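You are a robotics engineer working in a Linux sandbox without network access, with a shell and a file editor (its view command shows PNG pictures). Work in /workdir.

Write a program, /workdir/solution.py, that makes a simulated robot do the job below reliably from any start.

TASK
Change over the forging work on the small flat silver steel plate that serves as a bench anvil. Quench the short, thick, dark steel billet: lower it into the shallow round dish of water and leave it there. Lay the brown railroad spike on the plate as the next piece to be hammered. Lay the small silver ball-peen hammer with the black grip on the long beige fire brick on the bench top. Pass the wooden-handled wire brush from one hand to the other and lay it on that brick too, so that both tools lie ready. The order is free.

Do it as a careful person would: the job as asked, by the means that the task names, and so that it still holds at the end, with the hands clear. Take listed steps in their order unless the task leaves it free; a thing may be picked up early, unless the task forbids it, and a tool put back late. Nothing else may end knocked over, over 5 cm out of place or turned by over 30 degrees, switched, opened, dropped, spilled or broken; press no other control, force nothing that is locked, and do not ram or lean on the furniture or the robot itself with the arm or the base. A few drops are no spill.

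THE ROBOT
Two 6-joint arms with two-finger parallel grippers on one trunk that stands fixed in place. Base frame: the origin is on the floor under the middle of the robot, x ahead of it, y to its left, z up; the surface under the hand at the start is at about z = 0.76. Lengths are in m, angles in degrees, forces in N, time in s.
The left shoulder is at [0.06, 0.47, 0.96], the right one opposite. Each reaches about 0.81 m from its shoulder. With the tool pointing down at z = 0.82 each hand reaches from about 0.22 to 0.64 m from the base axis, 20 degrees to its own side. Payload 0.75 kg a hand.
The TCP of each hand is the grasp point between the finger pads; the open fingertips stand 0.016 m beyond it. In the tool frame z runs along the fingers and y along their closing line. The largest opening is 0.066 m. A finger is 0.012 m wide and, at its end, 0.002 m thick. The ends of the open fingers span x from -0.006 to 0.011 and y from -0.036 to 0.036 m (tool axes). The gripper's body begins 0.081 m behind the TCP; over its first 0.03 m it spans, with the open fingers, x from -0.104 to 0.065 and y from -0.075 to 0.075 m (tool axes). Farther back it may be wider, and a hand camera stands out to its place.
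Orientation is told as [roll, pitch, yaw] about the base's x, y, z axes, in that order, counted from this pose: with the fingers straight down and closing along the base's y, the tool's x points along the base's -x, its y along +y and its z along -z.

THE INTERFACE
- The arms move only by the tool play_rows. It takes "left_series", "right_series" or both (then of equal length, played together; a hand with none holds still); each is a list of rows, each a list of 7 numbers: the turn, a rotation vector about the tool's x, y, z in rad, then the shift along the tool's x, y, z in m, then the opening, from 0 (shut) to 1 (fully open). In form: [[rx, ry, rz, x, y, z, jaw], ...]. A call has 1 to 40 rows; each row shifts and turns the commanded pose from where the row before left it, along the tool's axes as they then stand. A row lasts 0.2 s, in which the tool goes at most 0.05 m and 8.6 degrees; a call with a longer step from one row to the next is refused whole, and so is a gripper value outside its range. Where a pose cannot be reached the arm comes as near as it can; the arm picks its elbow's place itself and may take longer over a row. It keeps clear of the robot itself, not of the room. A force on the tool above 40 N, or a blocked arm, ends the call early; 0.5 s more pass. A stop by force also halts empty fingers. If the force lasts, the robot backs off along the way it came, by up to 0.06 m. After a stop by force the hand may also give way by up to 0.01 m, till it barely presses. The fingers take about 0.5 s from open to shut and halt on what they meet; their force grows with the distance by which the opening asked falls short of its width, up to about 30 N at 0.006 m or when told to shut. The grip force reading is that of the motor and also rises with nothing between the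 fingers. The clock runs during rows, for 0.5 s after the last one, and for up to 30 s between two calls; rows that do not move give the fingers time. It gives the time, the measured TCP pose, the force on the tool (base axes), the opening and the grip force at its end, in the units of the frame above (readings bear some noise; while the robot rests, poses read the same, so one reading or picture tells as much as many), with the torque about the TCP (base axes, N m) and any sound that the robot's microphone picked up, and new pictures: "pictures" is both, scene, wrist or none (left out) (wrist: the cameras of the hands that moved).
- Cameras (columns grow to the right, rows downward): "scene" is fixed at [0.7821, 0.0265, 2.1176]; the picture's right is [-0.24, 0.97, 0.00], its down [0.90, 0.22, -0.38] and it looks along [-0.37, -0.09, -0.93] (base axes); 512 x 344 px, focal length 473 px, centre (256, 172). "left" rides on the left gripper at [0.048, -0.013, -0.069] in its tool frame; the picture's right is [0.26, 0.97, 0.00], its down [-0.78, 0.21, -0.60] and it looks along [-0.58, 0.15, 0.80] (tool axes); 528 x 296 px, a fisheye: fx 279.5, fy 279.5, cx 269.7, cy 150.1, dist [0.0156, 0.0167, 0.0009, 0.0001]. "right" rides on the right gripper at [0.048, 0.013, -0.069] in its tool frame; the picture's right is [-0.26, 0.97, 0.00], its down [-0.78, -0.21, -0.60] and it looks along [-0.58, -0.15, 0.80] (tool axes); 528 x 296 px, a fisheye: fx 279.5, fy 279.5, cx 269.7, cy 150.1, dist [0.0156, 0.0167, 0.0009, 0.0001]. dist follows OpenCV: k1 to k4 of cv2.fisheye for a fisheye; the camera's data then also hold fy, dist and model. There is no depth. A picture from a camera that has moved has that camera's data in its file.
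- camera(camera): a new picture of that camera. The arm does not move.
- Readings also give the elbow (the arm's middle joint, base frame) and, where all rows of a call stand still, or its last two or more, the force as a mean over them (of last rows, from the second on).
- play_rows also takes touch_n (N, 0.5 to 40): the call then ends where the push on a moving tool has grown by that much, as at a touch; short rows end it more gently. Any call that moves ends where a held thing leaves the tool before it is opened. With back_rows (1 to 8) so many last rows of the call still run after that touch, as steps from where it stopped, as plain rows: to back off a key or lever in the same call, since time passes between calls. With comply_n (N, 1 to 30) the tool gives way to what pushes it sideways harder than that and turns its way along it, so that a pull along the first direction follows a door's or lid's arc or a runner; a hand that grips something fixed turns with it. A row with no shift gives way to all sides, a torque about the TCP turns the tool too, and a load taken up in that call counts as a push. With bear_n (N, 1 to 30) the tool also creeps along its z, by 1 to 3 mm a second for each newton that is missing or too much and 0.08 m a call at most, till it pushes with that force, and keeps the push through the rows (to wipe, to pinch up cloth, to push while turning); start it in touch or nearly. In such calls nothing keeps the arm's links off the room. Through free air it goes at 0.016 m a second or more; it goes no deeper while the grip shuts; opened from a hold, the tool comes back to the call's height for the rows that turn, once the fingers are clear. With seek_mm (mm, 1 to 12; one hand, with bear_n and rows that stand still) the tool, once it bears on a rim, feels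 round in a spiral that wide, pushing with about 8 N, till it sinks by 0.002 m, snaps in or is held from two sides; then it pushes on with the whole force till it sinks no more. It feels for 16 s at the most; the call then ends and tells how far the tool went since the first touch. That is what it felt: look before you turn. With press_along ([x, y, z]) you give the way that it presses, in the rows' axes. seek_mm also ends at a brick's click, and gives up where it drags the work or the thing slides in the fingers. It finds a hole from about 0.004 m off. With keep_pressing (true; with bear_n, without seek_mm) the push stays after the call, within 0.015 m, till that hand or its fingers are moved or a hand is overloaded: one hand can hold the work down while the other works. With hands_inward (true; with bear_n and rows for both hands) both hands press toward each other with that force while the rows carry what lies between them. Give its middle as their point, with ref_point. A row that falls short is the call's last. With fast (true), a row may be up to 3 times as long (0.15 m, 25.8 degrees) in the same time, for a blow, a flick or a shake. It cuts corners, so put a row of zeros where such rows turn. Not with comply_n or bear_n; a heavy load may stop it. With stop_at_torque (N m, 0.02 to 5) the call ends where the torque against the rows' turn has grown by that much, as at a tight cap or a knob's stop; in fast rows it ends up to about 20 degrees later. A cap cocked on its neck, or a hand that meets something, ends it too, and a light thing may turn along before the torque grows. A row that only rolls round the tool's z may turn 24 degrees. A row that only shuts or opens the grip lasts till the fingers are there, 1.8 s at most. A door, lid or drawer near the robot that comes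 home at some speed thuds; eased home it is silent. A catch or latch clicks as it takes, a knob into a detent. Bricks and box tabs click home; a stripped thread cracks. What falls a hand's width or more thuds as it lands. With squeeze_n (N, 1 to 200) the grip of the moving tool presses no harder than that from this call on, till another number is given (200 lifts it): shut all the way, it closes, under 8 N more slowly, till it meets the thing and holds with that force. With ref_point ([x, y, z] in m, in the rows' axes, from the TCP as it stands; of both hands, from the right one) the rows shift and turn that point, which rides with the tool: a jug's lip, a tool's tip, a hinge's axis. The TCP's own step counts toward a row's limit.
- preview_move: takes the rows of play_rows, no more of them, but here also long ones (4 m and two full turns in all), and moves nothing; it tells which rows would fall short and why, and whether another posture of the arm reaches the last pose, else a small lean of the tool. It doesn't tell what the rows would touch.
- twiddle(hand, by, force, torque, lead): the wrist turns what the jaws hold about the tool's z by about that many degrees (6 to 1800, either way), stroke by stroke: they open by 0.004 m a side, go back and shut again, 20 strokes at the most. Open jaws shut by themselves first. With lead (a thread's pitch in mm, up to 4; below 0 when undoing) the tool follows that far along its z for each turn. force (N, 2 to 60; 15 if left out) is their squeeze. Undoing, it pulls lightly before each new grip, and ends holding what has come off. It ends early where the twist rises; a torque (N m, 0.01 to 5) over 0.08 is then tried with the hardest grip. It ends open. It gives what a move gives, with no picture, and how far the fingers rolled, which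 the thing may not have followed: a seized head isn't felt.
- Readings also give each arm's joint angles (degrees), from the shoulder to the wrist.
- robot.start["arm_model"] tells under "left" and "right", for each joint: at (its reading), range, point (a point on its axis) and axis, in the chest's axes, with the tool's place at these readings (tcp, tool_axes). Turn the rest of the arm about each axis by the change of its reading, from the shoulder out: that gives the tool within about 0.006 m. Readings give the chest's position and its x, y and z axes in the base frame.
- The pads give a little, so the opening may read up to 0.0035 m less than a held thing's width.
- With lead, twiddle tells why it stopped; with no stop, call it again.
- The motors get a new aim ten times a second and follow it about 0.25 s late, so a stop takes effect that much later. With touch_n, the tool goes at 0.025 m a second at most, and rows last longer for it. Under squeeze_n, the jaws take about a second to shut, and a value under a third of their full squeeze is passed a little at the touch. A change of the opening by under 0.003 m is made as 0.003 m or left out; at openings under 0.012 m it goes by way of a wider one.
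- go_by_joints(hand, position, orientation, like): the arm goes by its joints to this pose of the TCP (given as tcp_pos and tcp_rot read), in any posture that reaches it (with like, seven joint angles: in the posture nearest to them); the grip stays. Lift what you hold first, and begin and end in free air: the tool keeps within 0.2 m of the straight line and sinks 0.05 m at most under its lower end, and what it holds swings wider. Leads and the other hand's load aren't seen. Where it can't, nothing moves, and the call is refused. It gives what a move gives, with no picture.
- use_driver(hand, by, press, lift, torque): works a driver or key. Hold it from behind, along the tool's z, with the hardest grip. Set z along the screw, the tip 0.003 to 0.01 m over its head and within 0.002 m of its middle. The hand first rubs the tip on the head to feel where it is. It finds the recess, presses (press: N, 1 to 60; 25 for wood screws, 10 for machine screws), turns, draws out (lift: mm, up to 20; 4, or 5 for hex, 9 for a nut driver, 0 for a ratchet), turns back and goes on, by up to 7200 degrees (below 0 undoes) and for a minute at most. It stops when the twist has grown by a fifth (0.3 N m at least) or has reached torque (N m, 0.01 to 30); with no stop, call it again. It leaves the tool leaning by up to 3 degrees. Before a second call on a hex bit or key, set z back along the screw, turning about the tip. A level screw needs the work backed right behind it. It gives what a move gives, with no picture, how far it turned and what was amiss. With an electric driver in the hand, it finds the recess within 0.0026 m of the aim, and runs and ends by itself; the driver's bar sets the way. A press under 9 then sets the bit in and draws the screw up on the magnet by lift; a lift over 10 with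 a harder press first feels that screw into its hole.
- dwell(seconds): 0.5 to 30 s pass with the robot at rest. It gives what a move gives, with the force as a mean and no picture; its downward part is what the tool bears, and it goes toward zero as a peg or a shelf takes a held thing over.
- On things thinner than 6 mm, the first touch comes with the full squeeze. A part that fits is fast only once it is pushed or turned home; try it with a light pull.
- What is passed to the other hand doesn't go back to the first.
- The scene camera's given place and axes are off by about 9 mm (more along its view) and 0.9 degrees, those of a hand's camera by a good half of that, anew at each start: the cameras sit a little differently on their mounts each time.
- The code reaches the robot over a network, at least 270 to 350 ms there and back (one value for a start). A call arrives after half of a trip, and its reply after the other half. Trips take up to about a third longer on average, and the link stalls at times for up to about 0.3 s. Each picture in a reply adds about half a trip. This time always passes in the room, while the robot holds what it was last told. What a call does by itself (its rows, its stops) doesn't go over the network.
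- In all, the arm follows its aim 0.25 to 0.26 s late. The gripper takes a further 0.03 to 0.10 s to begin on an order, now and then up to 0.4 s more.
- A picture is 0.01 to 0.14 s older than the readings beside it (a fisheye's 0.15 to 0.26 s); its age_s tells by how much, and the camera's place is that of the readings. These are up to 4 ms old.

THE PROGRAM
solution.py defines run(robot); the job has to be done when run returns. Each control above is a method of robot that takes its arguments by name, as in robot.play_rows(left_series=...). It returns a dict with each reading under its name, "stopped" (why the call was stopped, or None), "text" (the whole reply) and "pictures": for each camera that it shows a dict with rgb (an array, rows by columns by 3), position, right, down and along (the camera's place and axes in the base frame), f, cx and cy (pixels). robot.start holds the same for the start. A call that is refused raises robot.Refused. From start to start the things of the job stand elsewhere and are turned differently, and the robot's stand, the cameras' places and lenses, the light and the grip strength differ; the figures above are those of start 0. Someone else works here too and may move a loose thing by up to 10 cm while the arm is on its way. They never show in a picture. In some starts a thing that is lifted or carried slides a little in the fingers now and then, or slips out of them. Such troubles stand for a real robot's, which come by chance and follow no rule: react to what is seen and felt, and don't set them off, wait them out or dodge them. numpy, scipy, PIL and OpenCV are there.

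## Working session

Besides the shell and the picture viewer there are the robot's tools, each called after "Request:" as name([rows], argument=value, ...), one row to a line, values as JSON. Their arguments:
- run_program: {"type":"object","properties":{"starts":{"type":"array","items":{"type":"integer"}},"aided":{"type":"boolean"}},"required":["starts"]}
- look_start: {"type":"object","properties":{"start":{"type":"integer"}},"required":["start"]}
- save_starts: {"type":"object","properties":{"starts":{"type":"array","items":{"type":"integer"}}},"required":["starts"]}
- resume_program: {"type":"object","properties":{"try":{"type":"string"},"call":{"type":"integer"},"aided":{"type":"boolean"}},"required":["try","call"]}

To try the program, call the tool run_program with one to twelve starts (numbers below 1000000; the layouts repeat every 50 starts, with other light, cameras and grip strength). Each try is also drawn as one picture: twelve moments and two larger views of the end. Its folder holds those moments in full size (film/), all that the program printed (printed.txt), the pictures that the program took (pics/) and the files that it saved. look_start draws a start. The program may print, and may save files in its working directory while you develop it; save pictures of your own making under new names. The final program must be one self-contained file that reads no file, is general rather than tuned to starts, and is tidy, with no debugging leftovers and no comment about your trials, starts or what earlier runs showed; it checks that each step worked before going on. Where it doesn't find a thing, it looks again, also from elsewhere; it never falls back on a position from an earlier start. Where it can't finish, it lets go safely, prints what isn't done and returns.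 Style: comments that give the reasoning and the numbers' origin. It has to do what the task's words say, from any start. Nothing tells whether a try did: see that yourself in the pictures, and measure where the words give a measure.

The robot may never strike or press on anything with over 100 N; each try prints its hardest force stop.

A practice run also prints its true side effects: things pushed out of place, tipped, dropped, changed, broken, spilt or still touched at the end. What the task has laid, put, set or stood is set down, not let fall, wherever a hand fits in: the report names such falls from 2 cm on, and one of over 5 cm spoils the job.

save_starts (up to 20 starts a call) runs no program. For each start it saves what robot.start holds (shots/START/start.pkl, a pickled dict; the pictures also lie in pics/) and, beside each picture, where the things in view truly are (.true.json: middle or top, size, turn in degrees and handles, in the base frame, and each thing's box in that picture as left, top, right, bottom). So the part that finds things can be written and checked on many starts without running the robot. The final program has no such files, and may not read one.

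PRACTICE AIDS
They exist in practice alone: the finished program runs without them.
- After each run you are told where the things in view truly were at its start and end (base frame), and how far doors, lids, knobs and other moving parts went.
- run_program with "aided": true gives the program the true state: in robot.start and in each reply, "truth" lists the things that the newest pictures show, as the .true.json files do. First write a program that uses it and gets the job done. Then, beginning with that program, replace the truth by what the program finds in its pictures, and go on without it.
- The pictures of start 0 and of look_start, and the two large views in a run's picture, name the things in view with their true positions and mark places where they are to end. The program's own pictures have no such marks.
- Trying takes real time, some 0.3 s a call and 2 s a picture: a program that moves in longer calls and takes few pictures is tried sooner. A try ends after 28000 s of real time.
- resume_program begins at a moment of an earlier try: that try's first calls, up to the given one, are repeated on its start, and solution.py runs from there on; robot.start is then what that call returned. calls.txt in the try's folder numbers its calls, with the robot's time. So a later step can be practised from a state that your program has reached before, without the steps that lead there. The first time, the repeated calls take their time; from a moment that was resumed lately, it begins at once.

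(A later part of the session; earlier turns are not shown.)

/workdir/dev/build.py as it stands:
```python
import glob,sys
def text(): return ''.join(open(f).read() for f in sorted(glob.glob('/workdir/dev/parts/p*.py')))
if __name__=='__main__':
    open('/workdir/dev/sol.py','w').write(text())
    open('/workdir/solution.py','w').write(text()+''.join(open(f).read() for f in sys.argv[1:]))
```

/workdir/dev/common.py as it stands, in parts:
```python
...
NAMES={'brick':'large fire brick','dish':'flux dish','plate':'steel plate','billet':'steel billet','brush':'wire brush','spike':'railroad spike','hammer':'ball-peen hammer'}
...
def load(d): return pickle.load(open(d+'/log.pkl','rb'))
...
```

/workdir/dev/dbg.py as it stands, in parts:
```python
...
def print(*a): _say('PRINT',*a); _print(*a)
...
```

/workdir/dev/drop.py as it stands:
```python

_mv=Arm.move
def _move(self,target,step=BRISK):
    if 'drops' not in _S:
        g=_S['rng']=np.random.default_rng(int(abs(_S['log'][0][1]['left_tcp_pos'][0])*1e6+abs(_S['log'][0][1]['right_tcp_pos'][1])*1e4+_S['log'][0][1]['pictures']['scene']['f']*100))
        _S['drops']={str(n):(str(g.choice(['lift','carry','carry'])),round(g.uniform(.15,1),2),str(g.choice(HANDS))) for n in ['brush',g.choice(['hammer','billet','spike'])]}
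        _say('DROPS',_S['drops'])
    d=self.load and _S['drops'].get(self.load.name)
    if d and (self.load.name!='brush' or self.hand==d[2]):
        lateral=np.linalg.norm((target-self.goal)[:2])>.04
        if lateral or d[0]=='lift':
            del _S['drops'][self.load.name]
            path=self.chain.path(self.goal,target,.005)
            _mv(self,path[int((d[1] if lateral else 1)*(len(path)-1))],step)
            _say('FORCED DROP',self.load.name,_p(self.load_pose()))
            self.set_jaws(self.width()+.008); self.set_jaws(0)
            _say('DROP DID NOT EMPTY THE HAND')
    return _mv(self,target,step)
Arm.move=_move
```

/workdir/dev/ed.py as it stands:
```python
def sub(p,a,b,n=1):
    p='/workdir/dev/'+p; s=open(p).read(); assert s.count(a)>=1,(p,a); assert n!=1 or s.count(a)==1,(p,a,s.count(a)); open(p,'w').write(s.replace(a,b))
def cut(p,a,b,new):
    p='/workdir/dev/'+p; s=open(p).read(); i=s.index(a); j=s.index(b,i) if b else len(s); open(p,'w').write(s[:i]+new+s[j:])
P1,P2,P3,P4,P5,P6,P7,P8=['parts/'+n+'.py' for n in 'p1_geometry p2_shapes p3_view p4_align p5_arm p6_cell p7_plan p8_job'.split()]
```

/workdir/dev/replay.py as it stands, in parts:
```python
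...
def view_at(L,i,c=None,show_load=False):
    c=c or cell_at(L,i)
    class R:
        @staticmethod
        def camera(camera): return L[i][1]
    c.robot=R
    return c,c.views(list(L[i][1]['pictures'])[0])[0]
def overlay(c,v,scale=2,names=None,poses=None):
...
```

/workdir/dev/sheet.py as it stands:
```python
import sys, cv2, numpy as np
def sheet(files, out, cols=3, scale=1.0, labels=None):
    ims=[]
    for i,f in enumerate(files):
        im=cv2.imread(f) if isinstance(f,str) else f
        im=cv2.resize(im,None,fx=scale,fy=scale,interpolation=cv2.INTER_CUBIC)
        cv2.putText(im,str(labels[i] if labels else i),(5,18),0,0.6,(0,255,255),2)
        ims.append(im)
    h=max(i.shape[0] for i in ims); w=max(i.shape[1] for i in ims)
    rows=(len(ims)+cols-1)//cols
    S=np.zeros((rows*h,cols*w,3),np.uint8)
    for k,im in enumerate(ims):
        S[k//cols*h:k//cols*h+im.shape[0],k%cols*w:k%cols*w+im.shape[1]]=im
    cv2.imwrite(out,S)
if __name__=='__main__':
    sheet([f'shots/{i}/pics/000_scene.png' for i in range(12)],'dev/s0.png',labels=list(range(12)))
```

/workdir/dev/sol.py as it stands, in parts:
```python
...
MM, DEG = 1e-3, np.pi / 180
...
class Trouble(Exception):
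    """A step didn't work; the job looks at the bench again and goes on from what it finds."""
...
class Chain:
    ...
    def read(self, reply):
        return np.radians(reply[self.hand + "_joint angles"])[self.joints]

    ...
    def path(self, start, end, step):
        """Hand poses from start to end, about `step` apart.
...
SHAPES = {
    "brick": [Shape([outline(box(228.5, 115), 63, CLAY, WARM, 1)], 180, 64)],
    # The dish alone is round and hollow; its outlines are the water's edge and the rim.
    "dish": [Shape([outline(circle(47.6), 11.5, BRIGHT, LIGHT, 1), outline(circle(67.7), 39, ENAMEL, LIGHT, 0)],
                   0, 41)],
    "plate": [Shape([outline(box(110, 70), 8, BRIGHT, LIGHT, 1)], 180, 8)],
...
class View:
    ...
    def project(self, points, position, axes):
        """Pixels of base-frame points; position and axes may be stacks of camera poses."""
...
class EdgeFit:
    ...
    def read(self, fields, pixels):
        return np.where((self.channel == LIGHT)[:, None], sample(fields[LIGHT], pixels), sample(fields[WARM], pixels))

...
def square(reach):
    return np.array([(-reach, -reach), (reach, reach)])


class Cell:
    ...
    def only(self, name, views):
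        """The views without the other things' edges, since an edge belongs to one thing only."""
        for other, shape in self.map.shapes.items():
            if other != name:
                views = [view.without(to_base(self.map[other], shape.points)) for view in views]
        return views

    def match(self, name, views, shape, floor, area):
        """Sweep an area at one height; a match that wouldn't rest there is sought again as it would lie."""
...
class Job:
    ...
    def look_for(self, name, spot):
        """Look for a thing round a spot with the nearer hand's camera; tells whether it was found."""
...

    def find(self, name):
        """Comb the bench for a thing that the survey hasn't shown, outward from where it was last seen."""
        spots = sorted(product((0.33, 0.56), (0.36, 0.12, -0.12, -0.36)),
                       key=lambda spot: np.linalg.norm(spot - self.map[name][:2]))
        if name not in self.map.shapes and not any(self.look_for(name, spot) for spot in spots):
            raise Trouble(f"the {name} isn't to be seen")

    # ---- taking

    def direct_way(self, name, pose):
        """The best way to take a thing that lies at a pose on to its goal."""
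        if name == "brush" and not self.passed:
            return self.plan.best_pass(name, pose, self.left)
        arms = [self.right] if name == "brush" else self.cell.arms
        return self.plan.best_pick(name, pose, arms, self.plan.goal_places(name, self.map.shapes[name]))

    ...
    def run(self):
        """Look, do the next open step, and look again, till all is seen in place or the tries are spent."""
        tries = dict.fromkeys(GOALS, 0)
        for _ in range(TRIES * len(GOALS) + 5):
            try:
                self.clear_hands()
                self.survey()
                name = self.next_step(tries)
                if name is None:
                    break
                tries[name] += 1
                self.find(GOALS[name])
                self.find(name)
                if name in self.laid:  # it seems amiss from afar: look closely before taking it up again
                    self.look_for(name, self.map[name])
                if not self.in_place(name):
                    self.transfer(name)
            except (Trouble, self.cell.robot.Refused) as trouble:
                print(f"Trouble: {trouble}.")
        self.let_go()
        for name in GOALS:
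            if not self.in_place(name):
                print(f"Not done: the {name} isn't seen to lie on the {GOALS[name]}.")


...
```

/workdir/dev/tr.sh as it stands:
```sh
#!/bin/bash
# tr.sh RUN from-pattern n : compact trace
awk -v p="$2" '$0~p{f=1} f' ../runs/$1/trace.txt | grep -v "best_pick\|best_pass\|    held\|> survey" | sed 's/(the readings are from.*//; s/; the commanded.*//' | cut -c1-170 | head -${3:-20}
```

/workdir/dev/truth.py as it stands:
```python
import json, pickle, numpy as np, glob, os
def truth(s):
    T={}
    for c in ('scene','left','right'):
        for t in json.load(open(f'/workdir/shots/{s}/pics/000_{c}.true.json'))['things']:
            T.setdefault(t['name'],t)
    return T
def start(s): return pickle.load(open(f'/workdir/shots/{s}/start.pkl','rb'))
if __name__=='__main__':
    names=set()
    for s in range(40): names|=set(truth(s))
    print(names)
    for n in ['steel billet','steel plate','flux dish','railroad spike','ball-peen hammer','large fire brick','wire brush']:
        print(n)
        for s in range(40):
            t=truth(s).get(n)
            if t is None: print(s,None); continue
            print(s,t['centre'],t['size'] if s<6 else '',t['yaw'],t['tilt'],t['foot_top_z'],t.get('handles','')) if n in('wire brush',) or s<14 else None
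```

```bash
cd /workdir/dev && ./tr.sh 024_start71 "FORCED" 70
```

```text
 51 t113 FORCED DROP brush [357 18 822 -90 1 1]
 53 t116 PRINT Trouble: the brush has slipped out of the left hand.
 57 t0   search brush (scene) True shape0 [382 10 768 -70 0 0] last 0.10
 57 t0 > transfer brush
 57 t0   choose brush -> (Way(10.4,left,[15 0 37 0 35 0],[360 7 806 -90 -0 0]),None)
 63 t0   still brush (left) True found 0.11 rival 0.12 share 0.53 [381 11 768 -70 0 0] [376 24 768 -70 0 0]
 63 t0 > grasp left brush [15 0 37 0 35 0]
 65 t149 PRINT Trouble: the fingers haven't closed on the brush.
 71 t0   still brush (scene) False found 0.12 rival 0.57 share 1.00 [381 11 768 -70 0 0] [390 10 768 -83 0 0]
 71 t0   search brush (scene) True shape0 [390 11 768 -83 0 0] last 0.20
 71 t0 > transfer billet
 71 t0 PRINT Trouble: no way was found to take the billet to the dish.
 72 t0 > transfer billet
 72 t0 PRINT Trouble: no way was found to take the billet to the dish.
 73 t0 > transfer brush
 73 t0   choose brush -> (Way(11.8,left,[15 0 37 180 -26 0],[360 7 806 -90 -0 0]),None)
 81 t0   still brush (left) False found 0.07 rival 0.07 share 0.46 [388 11 768 -83 0 0] [400 -62 768 -83 0 0]
 85 t0   choose brush -> (Way(11.8,left,[15 0 37 180 -26 0],[360 7 806 -90 -0 0]),None)
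 92 t223 > grasp left brush [15 0 37 180 -26 0]
 95 t228 PRINT Trouble: the fingers haven't closed on the brush.
101 t0 > transfer brush
101 t0   choose brush -> (Way(11.3,left,[15 0 37 180 -26 0],[360 7 806 -90 -0 0]),None)
103 t0   still brush (left) True found 0.17 rival 0.18 share 0.81 [395 10 768 -89 0 0] [392 40 768 -86 0 0]
108 t0   still brush (left) False found 0.08 rival 0.11 share 0.46 [395 10 768 -89 0 0] [398 -54 768 -89 0 0]
112 t0   choose brush -> (Way(11.3,left,[15 0 37 180 -26 0],[360 7 806 -90 -0 0]),None)
114 t0   still brush (left) True found 0.15 rival 0.16 share 0.80 [395 10 768 -89 0 0] [392 46 768 -86 0 0]
119 t291 > grasp left brush [15 0 37 180 -26 0]
122 t296 PRINT Trouble: the fingers haven't closed on the brush.
128 t0 > transfer billet
128 t0 PRINT Trouble: no way was found to take the billet to the dish.
129 t0 > transfer billet
129 t0 PRINT Trouble: no way was found to take the billet to the dish.
130 t0 > transfer brush
130 t0   choose brush -> (Way(11.4,left,[15 0 37 180 -26 0],[360 7 806 -90 -0 0]),None)
132 t0   still brush (left) True found 0.12 rival 0.13 share 0.80 [396 6 768 -90 0 0] [383 116 767 -90 0 0]
138 t0   still brush (left) False found 0.06 rival 0.09 share 0.46 [396 6 768 -90 0 0] [397 -58 768 -90 0 0]
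142 t0   choose brush -> (Way(11.5,left,[15 0 37 180 -26 0],[360 7 806 -90 -0 0]),None)
144 t0   still brush (left) True found 0.13 rival 0.13 share 0.80 [396 6 767 -90 0 0] [383 120 767 -90 0 0]
149 t365 > grasp left brush [15 0 37 180 -26 0]
151 t369 PRINT Trouble: the fingers haven't closed on the brush.
157 t0 > transfer brush
157 t0   choose brush -> (Way(11.7,left,[15 0 37 180 -26 0],[360 7 806 -90 -0 0]),None)
165 t0   still brush (left) False found 0.07 rival 0.09 share 0.46 [393 4 767 -88 0 0] [397 -62 767 -88 0 0]
169 t0   choose brush -> (Way(11.7,left,[15 0 37 180 -26 0],[360 7 806 -90 -0 0]),None)
175 t431 > grasp left brush [15 0 37 180 -26 0]
177 t435 PRINT Trouble: the fingers haven't closed on the brush.
183 t0 > transfer billet
183 t0 PRINT Trouble: no way was found to take the billet to the dish.
184 t0 > transfer billet
184 t0 PRINT Trouble: no way was found to take the billet to the dish.
185 t0 > transfer brush
185 t0   choose brush -> (Way(11.9,left,[15 0 37 180 -26 0],[360 7 806 -90 -0 0]),None)
192 t0   still brush (left) False found 0.06 rival 0.07 share 0.46 [394 2 767 -88 0 0] [399 -66 767 -88 0 0]
196 t0   choose brush -> (Way(11.9,left,[15 0 37 180 -26 0],[360 7 806 -90 -0 0]),None)
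202 t500 > grasp left brush [15 0 37 180 -26 0]
204 t504 PRINT Trouble: the fingers haven't closed on the brush.
210 t0 > transfer billet
210 t0 PRINT Trouble: no way was found to take the billet to the dish.
211 t0 PRINT Not done: the brush isn't seen to lie on the brick.
211 t0 PRINT Not done: the billet isn't seen to lie on the dish.
211 t0 PRINT Not done: the spike isn't seen to lie on the plate.
211 t0 cpu 117 wall 995 MB 249
```

View /workdir/runs/024_start71/film.png

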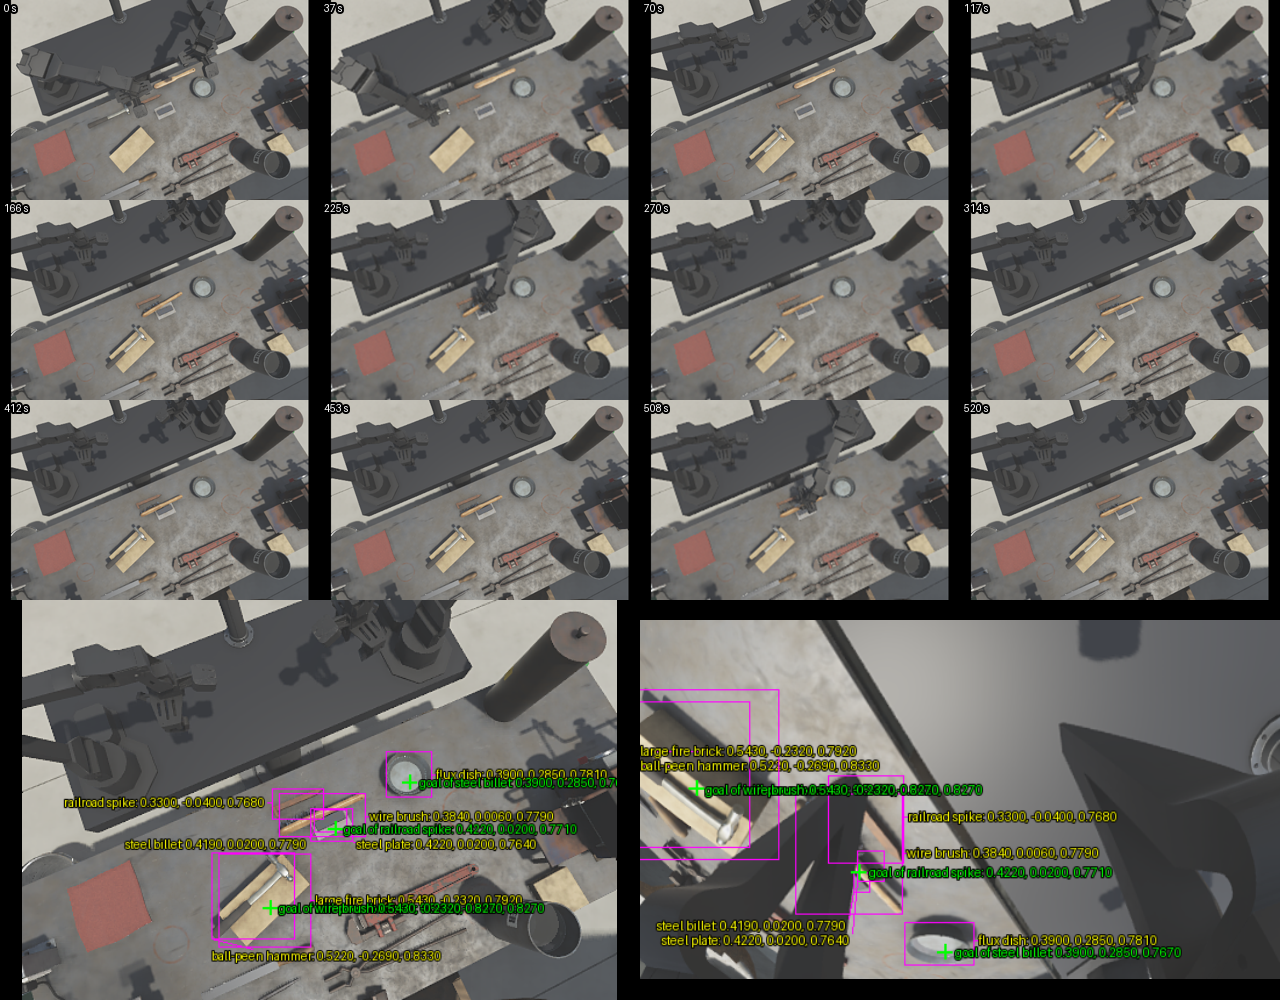

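```bash
cd /workdir/dev && cat t_fall2.py; cat > t_c71.py <<'EOF'
from replay import *
L=load('../runs/024_start71')
ims=[];lab=[]
for i in [57,59,63,71,103,114,132,144]:
    if not L[i][1].get('pictures'): 
        print(i,'no pic'); continue
    c,v=view_at(L,i); c.fallen={'brush'}
    p0=c.map['brush']; views=c.only('brush',[v]); res=[]
    for k,s in enumerate(SHAPES['brush']):
        for fl in (0,8*MM):
            f,p=c.match('brush',views,s,fl,p0[:2]+square(.12)); res.append((round(float(f*len(s.points)),0),round(float(f),2),k,np.round(np.r_[p[:3]*1000,p[3:]/DEG]).tolist(),p))
    res.sort(key=lambda r:-r[0]); print(i,v.name); [print('   ',r[:4]) for r in res[:5]]
    im=overlay(c,v,2 if v.name!='scene' else 4,poses=[(SHAPES['brush'][res[0][2]],res[0][4],(0,0,255))])
    if v.name=='scene':
        u=v.project(p0[:3],v.position,v.axes)[0]*4; im=im[int(u[1])-296:int(u[1])+296,int(u[0])-528:int(u[0])+528]
    ims.append(im); lab.append(str(i))
sheet(ims[:6],'a.png',cols=2,labels=lab)
EOF
python3 t_c71.py
```

```text
import pickle,numpy as np,sys
R=pickle.load(open('fall_res.pkl','rb')); pen=float(sys.argv[1]); bad=0
for run,i,cam,tilt,z,res in R:
    sc=[(f-pen*sh)*n for f,sh,n,*_ in res]; k=int(np.argmax(sc))
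    want={0} if tilt<35 else {1} if tilt>150 else {2,3}
    r=res[k]; ok=k in want and abs(r[4])<7 and abs(r[3])<12 and abs(r[6])<6
    margin=sc[k]/max(sorted(sc)[-2],1)
    bad+=not ok
    if not ok or margin<1.3 or r[0]/r[1]<.4 or len(sys.argv)>2: print('OK ' if ok else 'BAD',run,i,cam,tilt,z,'k',k,'rel',' '.join('%.2f'%(x[0]/max(x[1],.01)) for x in res),'sc',np.round(sc),'err',np.round(r[3:]))
print(bad,'bad of',len(R))
57 scene
    (91.0, 0.55, 0, [381.0, 12.0, 768.0, -70.0, 0.0, 0.0])
    (90.0, 0.55, 0, [382.0, 10.0, 768.0, -70.0, 0.0, 0.0])
    (53.0, 0.24, 2, [365.0, 4.0, 760.0, -70.0, 0.0, 0.0])
    (53.0, 0.23, 2, [366.0, 3.0, 760.0, -70.0, 0.0, 0.0])
    (41.0, 0.18, 3, [373.0, 62.0, 766.0, -73.0, 2.0, 0.0])
59 left
    (83.0, 0.37, 2, [367.0, 7.0, 760.0, -70.0, 0.0, 0.0])
    (82.0, 0.36, 2, [366.0, 5.0, 760.0, -70.0, 0.0, 0.0])
    (61.0, 0.27, 3, [404.0, -110.0, 760.0, 107.0, 0.0, 0.0])
    (57.0, 0.25, 3, [405.0, -109.0, 760.0, 107.0, 0.0, 0.0])
    (44.0, 0.27, 0, [379.0, 13.0, 760.0, 107.0, 0.0, 0.0])
63 left
    (51.0, 0.22, 2, [371.0, -2.0, 760.0, -73.0, 0.0, 0.0])
    (48.0, 0.21, 3, [407.0, -124.0, 760.0, 107.0, 0.0, 0.0])
    (47.0, 0.21, 2, [373.0, -5.0, 760.0, -73.0, 0.0, 0.0])
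    (39.0, 0.17, 3, [399.0, -93.0, 760.0, 107.0, 0.0, 0.0])
    (26.0, 0.11, 1, [375.0, 13.0, 766.0, 110.0, -3.0, 0.0])
71 scene
    (94.0, 0.57, 0, [391.0, 11.0, 768.0, -83.0, 0.0, 0.0])
    (89.0, 0.54, 0, [389.0, 9.0, 768.0, -83.0, 0.0, 0.0])
    (85.0, 0.38, 2, [371.0, 9.0, 760.0, -83.0, 0.0, 0.0])
    (83.0, 0.37, 2, [371.0, 11.0, 760.0, -83.0, 0.0, 0.0])
    (73.0, 0.3, 1, [385.0, 11.0, 768.0, -83.0, 0.0, 0.0])
103 left
    (87.0, 0.39, 2, [377.0, 8.0, 760.0, -90.0, 0.0, 0.0])
    (85.0, 0.38, 2, [377.0, -0.0, 760.0, -90.0, 0.0, 0.0])
    (51.0, 0.23, 3, [386.0, -126.0, 760.0, 95.0, 0.0, 0.0])
    (43.0, 0.18, 1, [393.0, 18.0, 768.0, -90.0, 0.0, 0.0])
    (43.0, 0.18, 1, [393.0, 18.0, 768.0, -90.0, 0.0, 0.0])
114 left
    (83.0, 0.37, 2, [377.0, 6.0, 760.0, -90.0, 0.0, 0.0])
    (81.0, 0.36, 2, [377.0, 6.0, 760.0, -90.0, 0.0, 0.0])
    (42.0, 0.17, 1, [393.0, 18.0, 768.0, -90.0, 0.0, 0.0])
    (41.0, 0.17, 1, [393.0, 18.0, 768.0, -90.0, 0.0, 0.0])
    (37.0, 0.17, 3, [357.0, -8.0, 760.0, -83.0, 0.0, 0.0])
132 left
    (88.0, 0.39, 2, [380.0, 4.0, 760.0, -90.0, 0.0, 0.0])
    (86.0, 0.38, 2, [380.0, 2.0, 760.0, -90.0, 0.0, 0.0])
    (51.0, 0.23, 3, [384.0, -130.0, 760.0, 92.0, 0.0, 0.0])
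    (46.0, 0.2, 3, [380.0, -90.0, 760.0, 90.0, 0.0, 0.0])
    (28.0, 0.11, 1, [392.0, 2.0, 768.0, -93.0, 0.0, 0.0])
144 left
    (84.0, 0.37, 2, [380.0, 4.0, 760.0, -90.0, 0.0, 0.0])
    (82.0, 0.36, 2, [380.0, 0.0, 760.0, -90.0, 0.0, 0.0])
    (49.0, 0.22, 3, [386.0, -128.0, 760.0, 95.0, 0.0, 0.0])
    (38.0, 0.17, 3, [380.0, -88.0, 760.0, 90.0, 0.0, 0.0])
    (27.0, 0.11, 1, [392.0, 4.0, 768.0, -90.0, 0.0, 0.0])
```

View /workdir/dev/a.png

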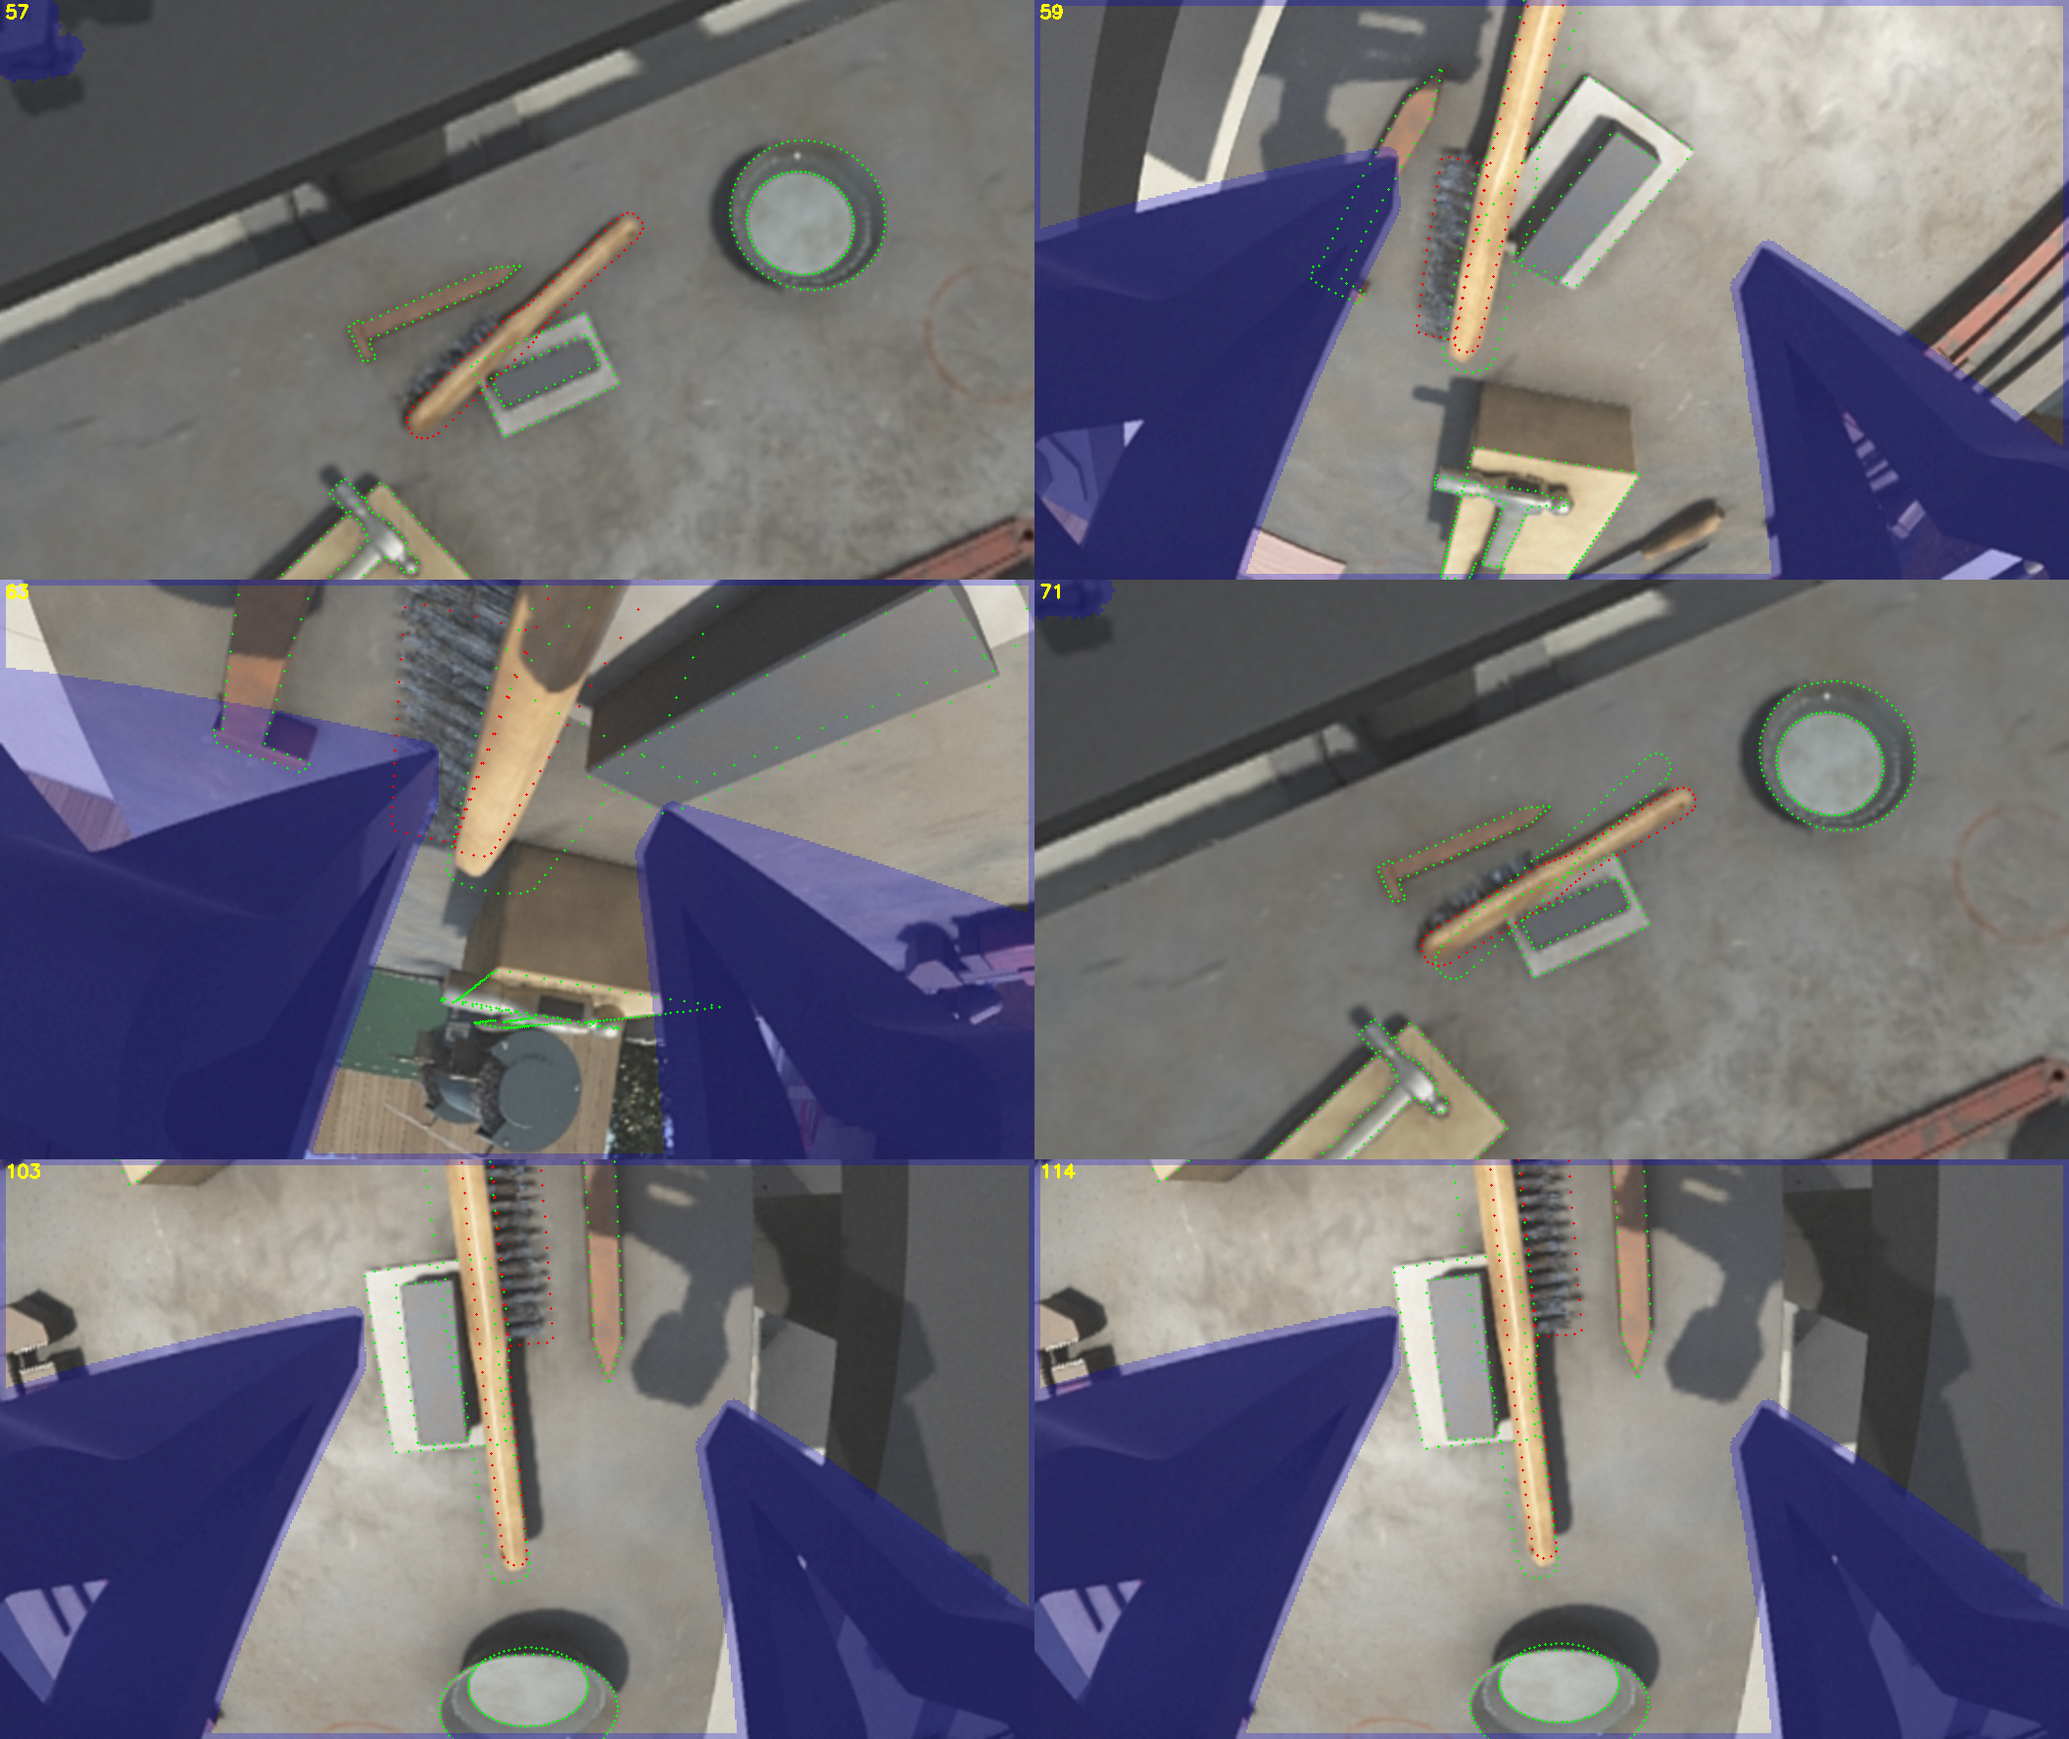

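```bash
cd /workdir/dev && python3 t_fall2.py 0 | cut -c1-170; cat > edit16.py <<'EOF'
from ed import *
cut(P8,'''    def find(self, name):''','''    # ---- taking''','''    def find(self, name):
        """Make sure of a thing: if the survey hasn't shown it, comb the bench outward from where it last was."""
        if name not in self.map.shapes:
            spots = sorted(product((0.33, 0.56), (0.36, 0.12, -0.12, -0.36)),
                           key=lambda spot: np.linalg.norm(spot - self.map[name][:2]))
            if not any(self.look_for(name, spot) for spot in spots):
                raise Trouble(f"the {name} isn't to be seen")
        elif name in self.laid | self.cell.fallen:
            # From afar a thing that was laid well can seem amiss, and one on its side can seem upright.
            self.look_for(name, self.map[name])

''')
sub(P8,'''                if name in self.laid:  # it seems amiss from afar: look closely before taking it up again
                    self.look_for(name, self.map[name])
''','')
EOF
python3 edit16.py; ./tr.sh 024_start56 "FORCED DROP billet" 14; ./tr.sh 024_start75 "FORCED DROP hammer" 8; ./tr.sh 024_start64 "FORCED DROP brush" 8
```

```text
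OK  016_start31 53 scene 0 0.76 k 0 rel 0.78 0.44 0.33 0.12 sc [128. 106.  75.  26.] err [-0.  2.  0. -0.]
OK  016_start31 93 scene 0 0.824 k 0 rel 0.71 0.38 0.27 0.31 sc [69. 68. 55. 62.] err [ 1.  3. -0.  0.]
OK  016_start62 56 left 83 0.757 k 2 rel 0.28 0.11 0.60 0.42 sc [ 31.  26. 107.  95.] err [ 6. -0.  3. -1.]
OK  016_start62 80 left 83 0.757 k 2 rel 0.26 0.28 0.62 0.43 sc [ 30.  23. 115.  97.] err [ 1.  1.  3. -1.]
OK  016_start62 130 left 83 0.757 k 2 rel 0.28 0.28 0.61 0.43 sc [ 32.  23. 116.  98.] err [3. 3. 3. 1.]
OK  016_start62 180 left 83 0.757 k 2 rel 0.28 0.33 0.57 0.44 sc [ 32.  26. 106.  94.] err [ 8.  1.  3. -0.]
OK  020_start12 70 left 83 0.757 k 3 rel 0.33 0.26 0.44 0.72 sc [ 30.  49.  98. 127.] err [ 2. -4.  3.  0.]
OK  020_start31 53 scene 178 0.755 k 1 rel 0.56 0.66 0.41 0.58 sc [ 88. 157.  92. 130.] err [-0.  2.  5. -2.]
OK  020_start31 110 scene 177 0.819 k 1 rel 0.29 0.31 0.21 0.27 sc [36. 53. 38. 42.] err [ 6.  6.  5. -2.]
OK  021_start0 209 right 99 0.759 k 2 rel 0.27 0.33 0.83 0.51 sc [ 38.  64. 133. 106.] err [ 3. -1.  1.  1.]
OK  021_start0 284 right 83 0.757 k 2 rel 0.34 0.25 0.74 0.48 sc [ 36.  49. 130. 101.] err [ 2. -0.  3.  1.]
OK  021_start0 314 right 83 0.757 k 2 rel 0.35 0.25 0.73 0.48 sc [ 38.  49. 130. 108.] err [ 6. -1.  3.  1.]
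OK  021_start11 95 scene 0 0.824 k 0 rel 0.39 0.15 0.29 0.26 sc [62. 36. 49. 45.] err [ 4.  0.  0. -0.]
BAD 021_start18 116 scene 177 0.819 k 3 rel 0.00 0.37 0.47 0.48 sc [ 0. 67. 83. 84.] err [-5.  3.  5. -2.]
BAD 021_start18 118 right 177 0.819 k 1 rel 0.00 0.40 0.36 0.32 sc [ 0. 57. 53. 33.] err [-13.  51. -59.   3.]
OK  021_start26 112 scene 83 0.821 k 2 rel 0.27 0.36 0.65 0.52 sc [ 41.  82. 107.  92.] err [ 4.  0.  3. -4.]
OK  021_start28 108 scene 83 0.821 k 2 rel 0.00 0.00 0.59 0.41 sc [ 0.  0. 85. 77.] err [-1. -1.  3. -2.]
OK  022_start50 90 scene 178 0.755 k 1 rel 0.65 0.53 0.29 0.31 sc [106. 129.  66.  71.] err [ 0. -2.  5.  0.]
OK  022_start51 59 scene 65 0.757 k 2 rel 0.64 0.52 0.58 0.39 sc [ 85. 103. 110.  73.] err [ 3.  6.  3. -1.]
OK  022_start51 195 left 83 0.757 k 2 rel 0.32 0.20 0.63 0.56 sc [ 44.  44. 118. 102.] err [ 4.  4.  3. -2.]
OK  022_start51 214 scene 178 0.755 k 1 rel 0.71 0.65 0.51 0.35 sc [ 88. 120. 102.  73.] err [6. 2. 5. 0.]
BAD 022_start52 75 scene 178 0.755 k 0 rel 0.71 0.46 0.13 0.20 sc [116. 112.  28.  46.] err [-0. -2.  5. -1.]
BAD 022_start52 110 scene 177 0.819 k 3 rel 0.31 0.27 0.42 0.39 sc [45. 65. 79. 83.] err [-2. -1.  5. -4.]
OK  022_start55 91 scene 0 0.824 k 0 rel 0.56 0.23 0.26 0.27 sc [72. 37. 59. 60.] err [ 8.  0.  0. -0.]
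BAD 022_start55 126 right 0 0.824 k 2 rel 0.00 0.29 0.37 0.35 sc [ 0. 70. 83. 80.] err [183. 141. -64. -95.]
BAD 022_start57 108 scene 83 0.821 k 3 rel 0.32 0.27 0.49 0.68 sc [47. 45. 72. 97.] err [-3. -8.  3. -0.]
BAD 022_start58 71 right 84 0.756 k 3 rel 0.25 0.24 0.45 0.58 sc [25. 31. 53. 60.] err [-69.  -1.  19.   2.]
BAD 022_start58 97 left 83 0.773 k 3 rel 0.29 0.27 0.56 0.72 sc [ 34.  53. 122. 133.] err [-27.  -3.   5.  -3.]
BAD 022_start62 81 scene 13 0.76 k 0 rel 0.82 0.26 0.14 0.15 sc [135.  62.  31.  35.] err [ 5. -9.  0. -4.]
OK  022_start63 103 scene 83 0.821 k 2 rel 0.34 0.29 0.39 0.37 sc [44. 46. 70. 67.] err [ 2. -1.  3.  0.]
OK  022_start65 127 scene 0 0.824 k 0 rel 0.72 0.43 0.37 0.48 sc [112. 100.  76.  93.] err [ 5. -2.  0. -0.]
9 bad of 89
118 t272 FORCED DROP billet [463 117 826 -86 1 0]
120 t275 PRINT Trouble: the billet has slipped out of the left hand.
124 t0   search billet (scene) False last 0.17
124 t0 > look_for billet [465 116 835 -86 2 1]
126 t0   search billet (left) True shape0 [567 100 760 65 0 0] last 0.13
126 t0 > transfer billet
126 t0 PRINT Trouble: no way was found to take the billet to the dish.
128 t0 > transfer spike
128 t0   choose spike -> (Way(5.4,left,[10 0 20 180 10 0],[430 65 768 97 -0 0]),None)
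134 t0 > grasp left spike [10 0 20 180 10 0]
136 t309 > deliver left
141 t0   still plate (left,scene) False found 0.04 rival 0.15 share 0.17 [419 71 760 90 -0 -0] [503 105 760 70 -0 -0]
141 t0   stand_off left [0.4 0.1 0.8] -> [320 240 832 -78 10 -0]
146 t0   still plate (left,scene) False found 0.05 rival 0.14 share 0.20 [419 71 760 90 -0 -0] [299 -29 760 82 -0 -0]
 20 t48 FORCED DROP hammer [486 -292 854 125 0 -1]
 22 t53 PRINT Trouble: the hammer has slipped out of the right hand.
 26 t0   search hammer (scene) True shape0 [474 -293 760 122 0 0] last 0.45
 26 t0 > transfer hammer
 26 t0 PRINT Trouble: no way was found to take the hammer to the brick.
 27 t0 > transfer brush
 27 t0   choose brush -> (Way(2.8,left,[15 0 37 180 -26 0],[330 7 806 -90 -0 0]),None)
 39 t0   still brush (left) False found 0.01 rival 0.19 share 0.52 [255 223 760 -92 -0 -0] [285 166 760 -94 -0 -0]
 73 t178 FORCED DROP brush [484 -120 900 88 2 -1]
 75 t182 PRINT Trouble: the brush has slipped out of the right hand.
 79 t0   search brush (scene) True shape0 [498 -74 809 104 -23 0] last 0.19
 79 t0 > transfer brush
 79 t0 PRINT Trouble: no way was found to take the brush to the brick.
 80 t0   search brush (scene) True shape0 [498 -74 809 104 -23 0] last 0.26
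 80 t0 > transfer billet
 80 t0   choose billet -> (Way(8.5,left,[0 0 22 0 35 0],[541 74 764 -59 -0 0]),None)
```

```bash
cd /workdir/dev && cat > t_moved.py <<'EOF'
from common import *
import re,os
n=0
for d in sorted(glob.glob('../runs/0*')):
    if not os.path.exists(d+'/log.pkl') or not os.path.exists(d+'/trace.txt'): continue
    L=load(d); tr=open(d+'/trace.txt').read().split('\n'); n+=1
    if not L[0][1].get('truth'): continue
    first={}
    for l in tr:
        m=re.match(r'\s*(\d+) t\d+ > grasp \w+ (\w+)',l)
        if m: first.setdefault(m[2],int(m[1]))
    for k,nm in NAMES.items():
        last=None
        for i,(c,r) in enumerate(L):
            if i>first.get(k,10**6): break
            t=[t for t in r.get('truth') or [] if t['name']==nm]
            if t:
                p=np.r_[t[0]['centre'],t[0]['yaw']]
                if last is not None and np.linalg.norm((p-last[1])[:2])>.015: print(d[8:],k,'calls',last[0],i,'first grasp',first.get(k),np.round(last[1][:3]*1000),np.round((p-last[1])[:3]*1000),round(p[3]-last[1][3]))
                last=(i,p)
print(n)
EOF
timeout 570 python3 t_moved.py
```

```text
012_start4 brush calls 55 56 first grasp 69 [310. 145. 780.] [ 60. -68.   0.] 6
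013_start67 brush calls 39 40 first grasp 53 [265. 183. 780.] [  9. -57.   0.] 3
013_start80 brush calls 39 40 first grasp 53 [267. 150. 780.] [28. 54.  0.] 2
016_start23 brush calls 42 43 first grasp 56 [313.  82. 780.] [ 8. 76.  0.] -2
019_start52 brush calls 272 273 first grasp None [277. 105. 822.] [ -6. -17. -27.] 0
021_start14 brush calls 60 61 first grasp 74 [361. 241. 780.] [-12.  96.   0.] -3
022_start65 brush calls 58 59 first grasp 72 [270.  50. 780.] [ 14. -77.   0.] -1
023_start58 brush calls 39 40 first grasp 53 [270. 150. 780.] [  4. -53.   0.] 0
023_start70 brush calls 40 41 first grasp 63 [270. 150. 780.] [18. 78.  0.] -1
024_start72 brush calls 48 49 first grasp 62 [288. 214. 780.] [-10. -72.   0.] 1
024_start75 brush calls 36 37 first grasp 49 [254. 222. 780.] [ 29. -58.   0.] -1
95
```

```bash
cd /workdir/dev && sed -e "s/for n in \['brush',g.choice(\['hammer','billet','spike'\])\]/for n in ['brush']/" -e "s/str(g.choice(HANDS))/'left'/" drop.py > drop2.py && python3 build.py dbg.py drop2.py
```

```text
(no output)
```

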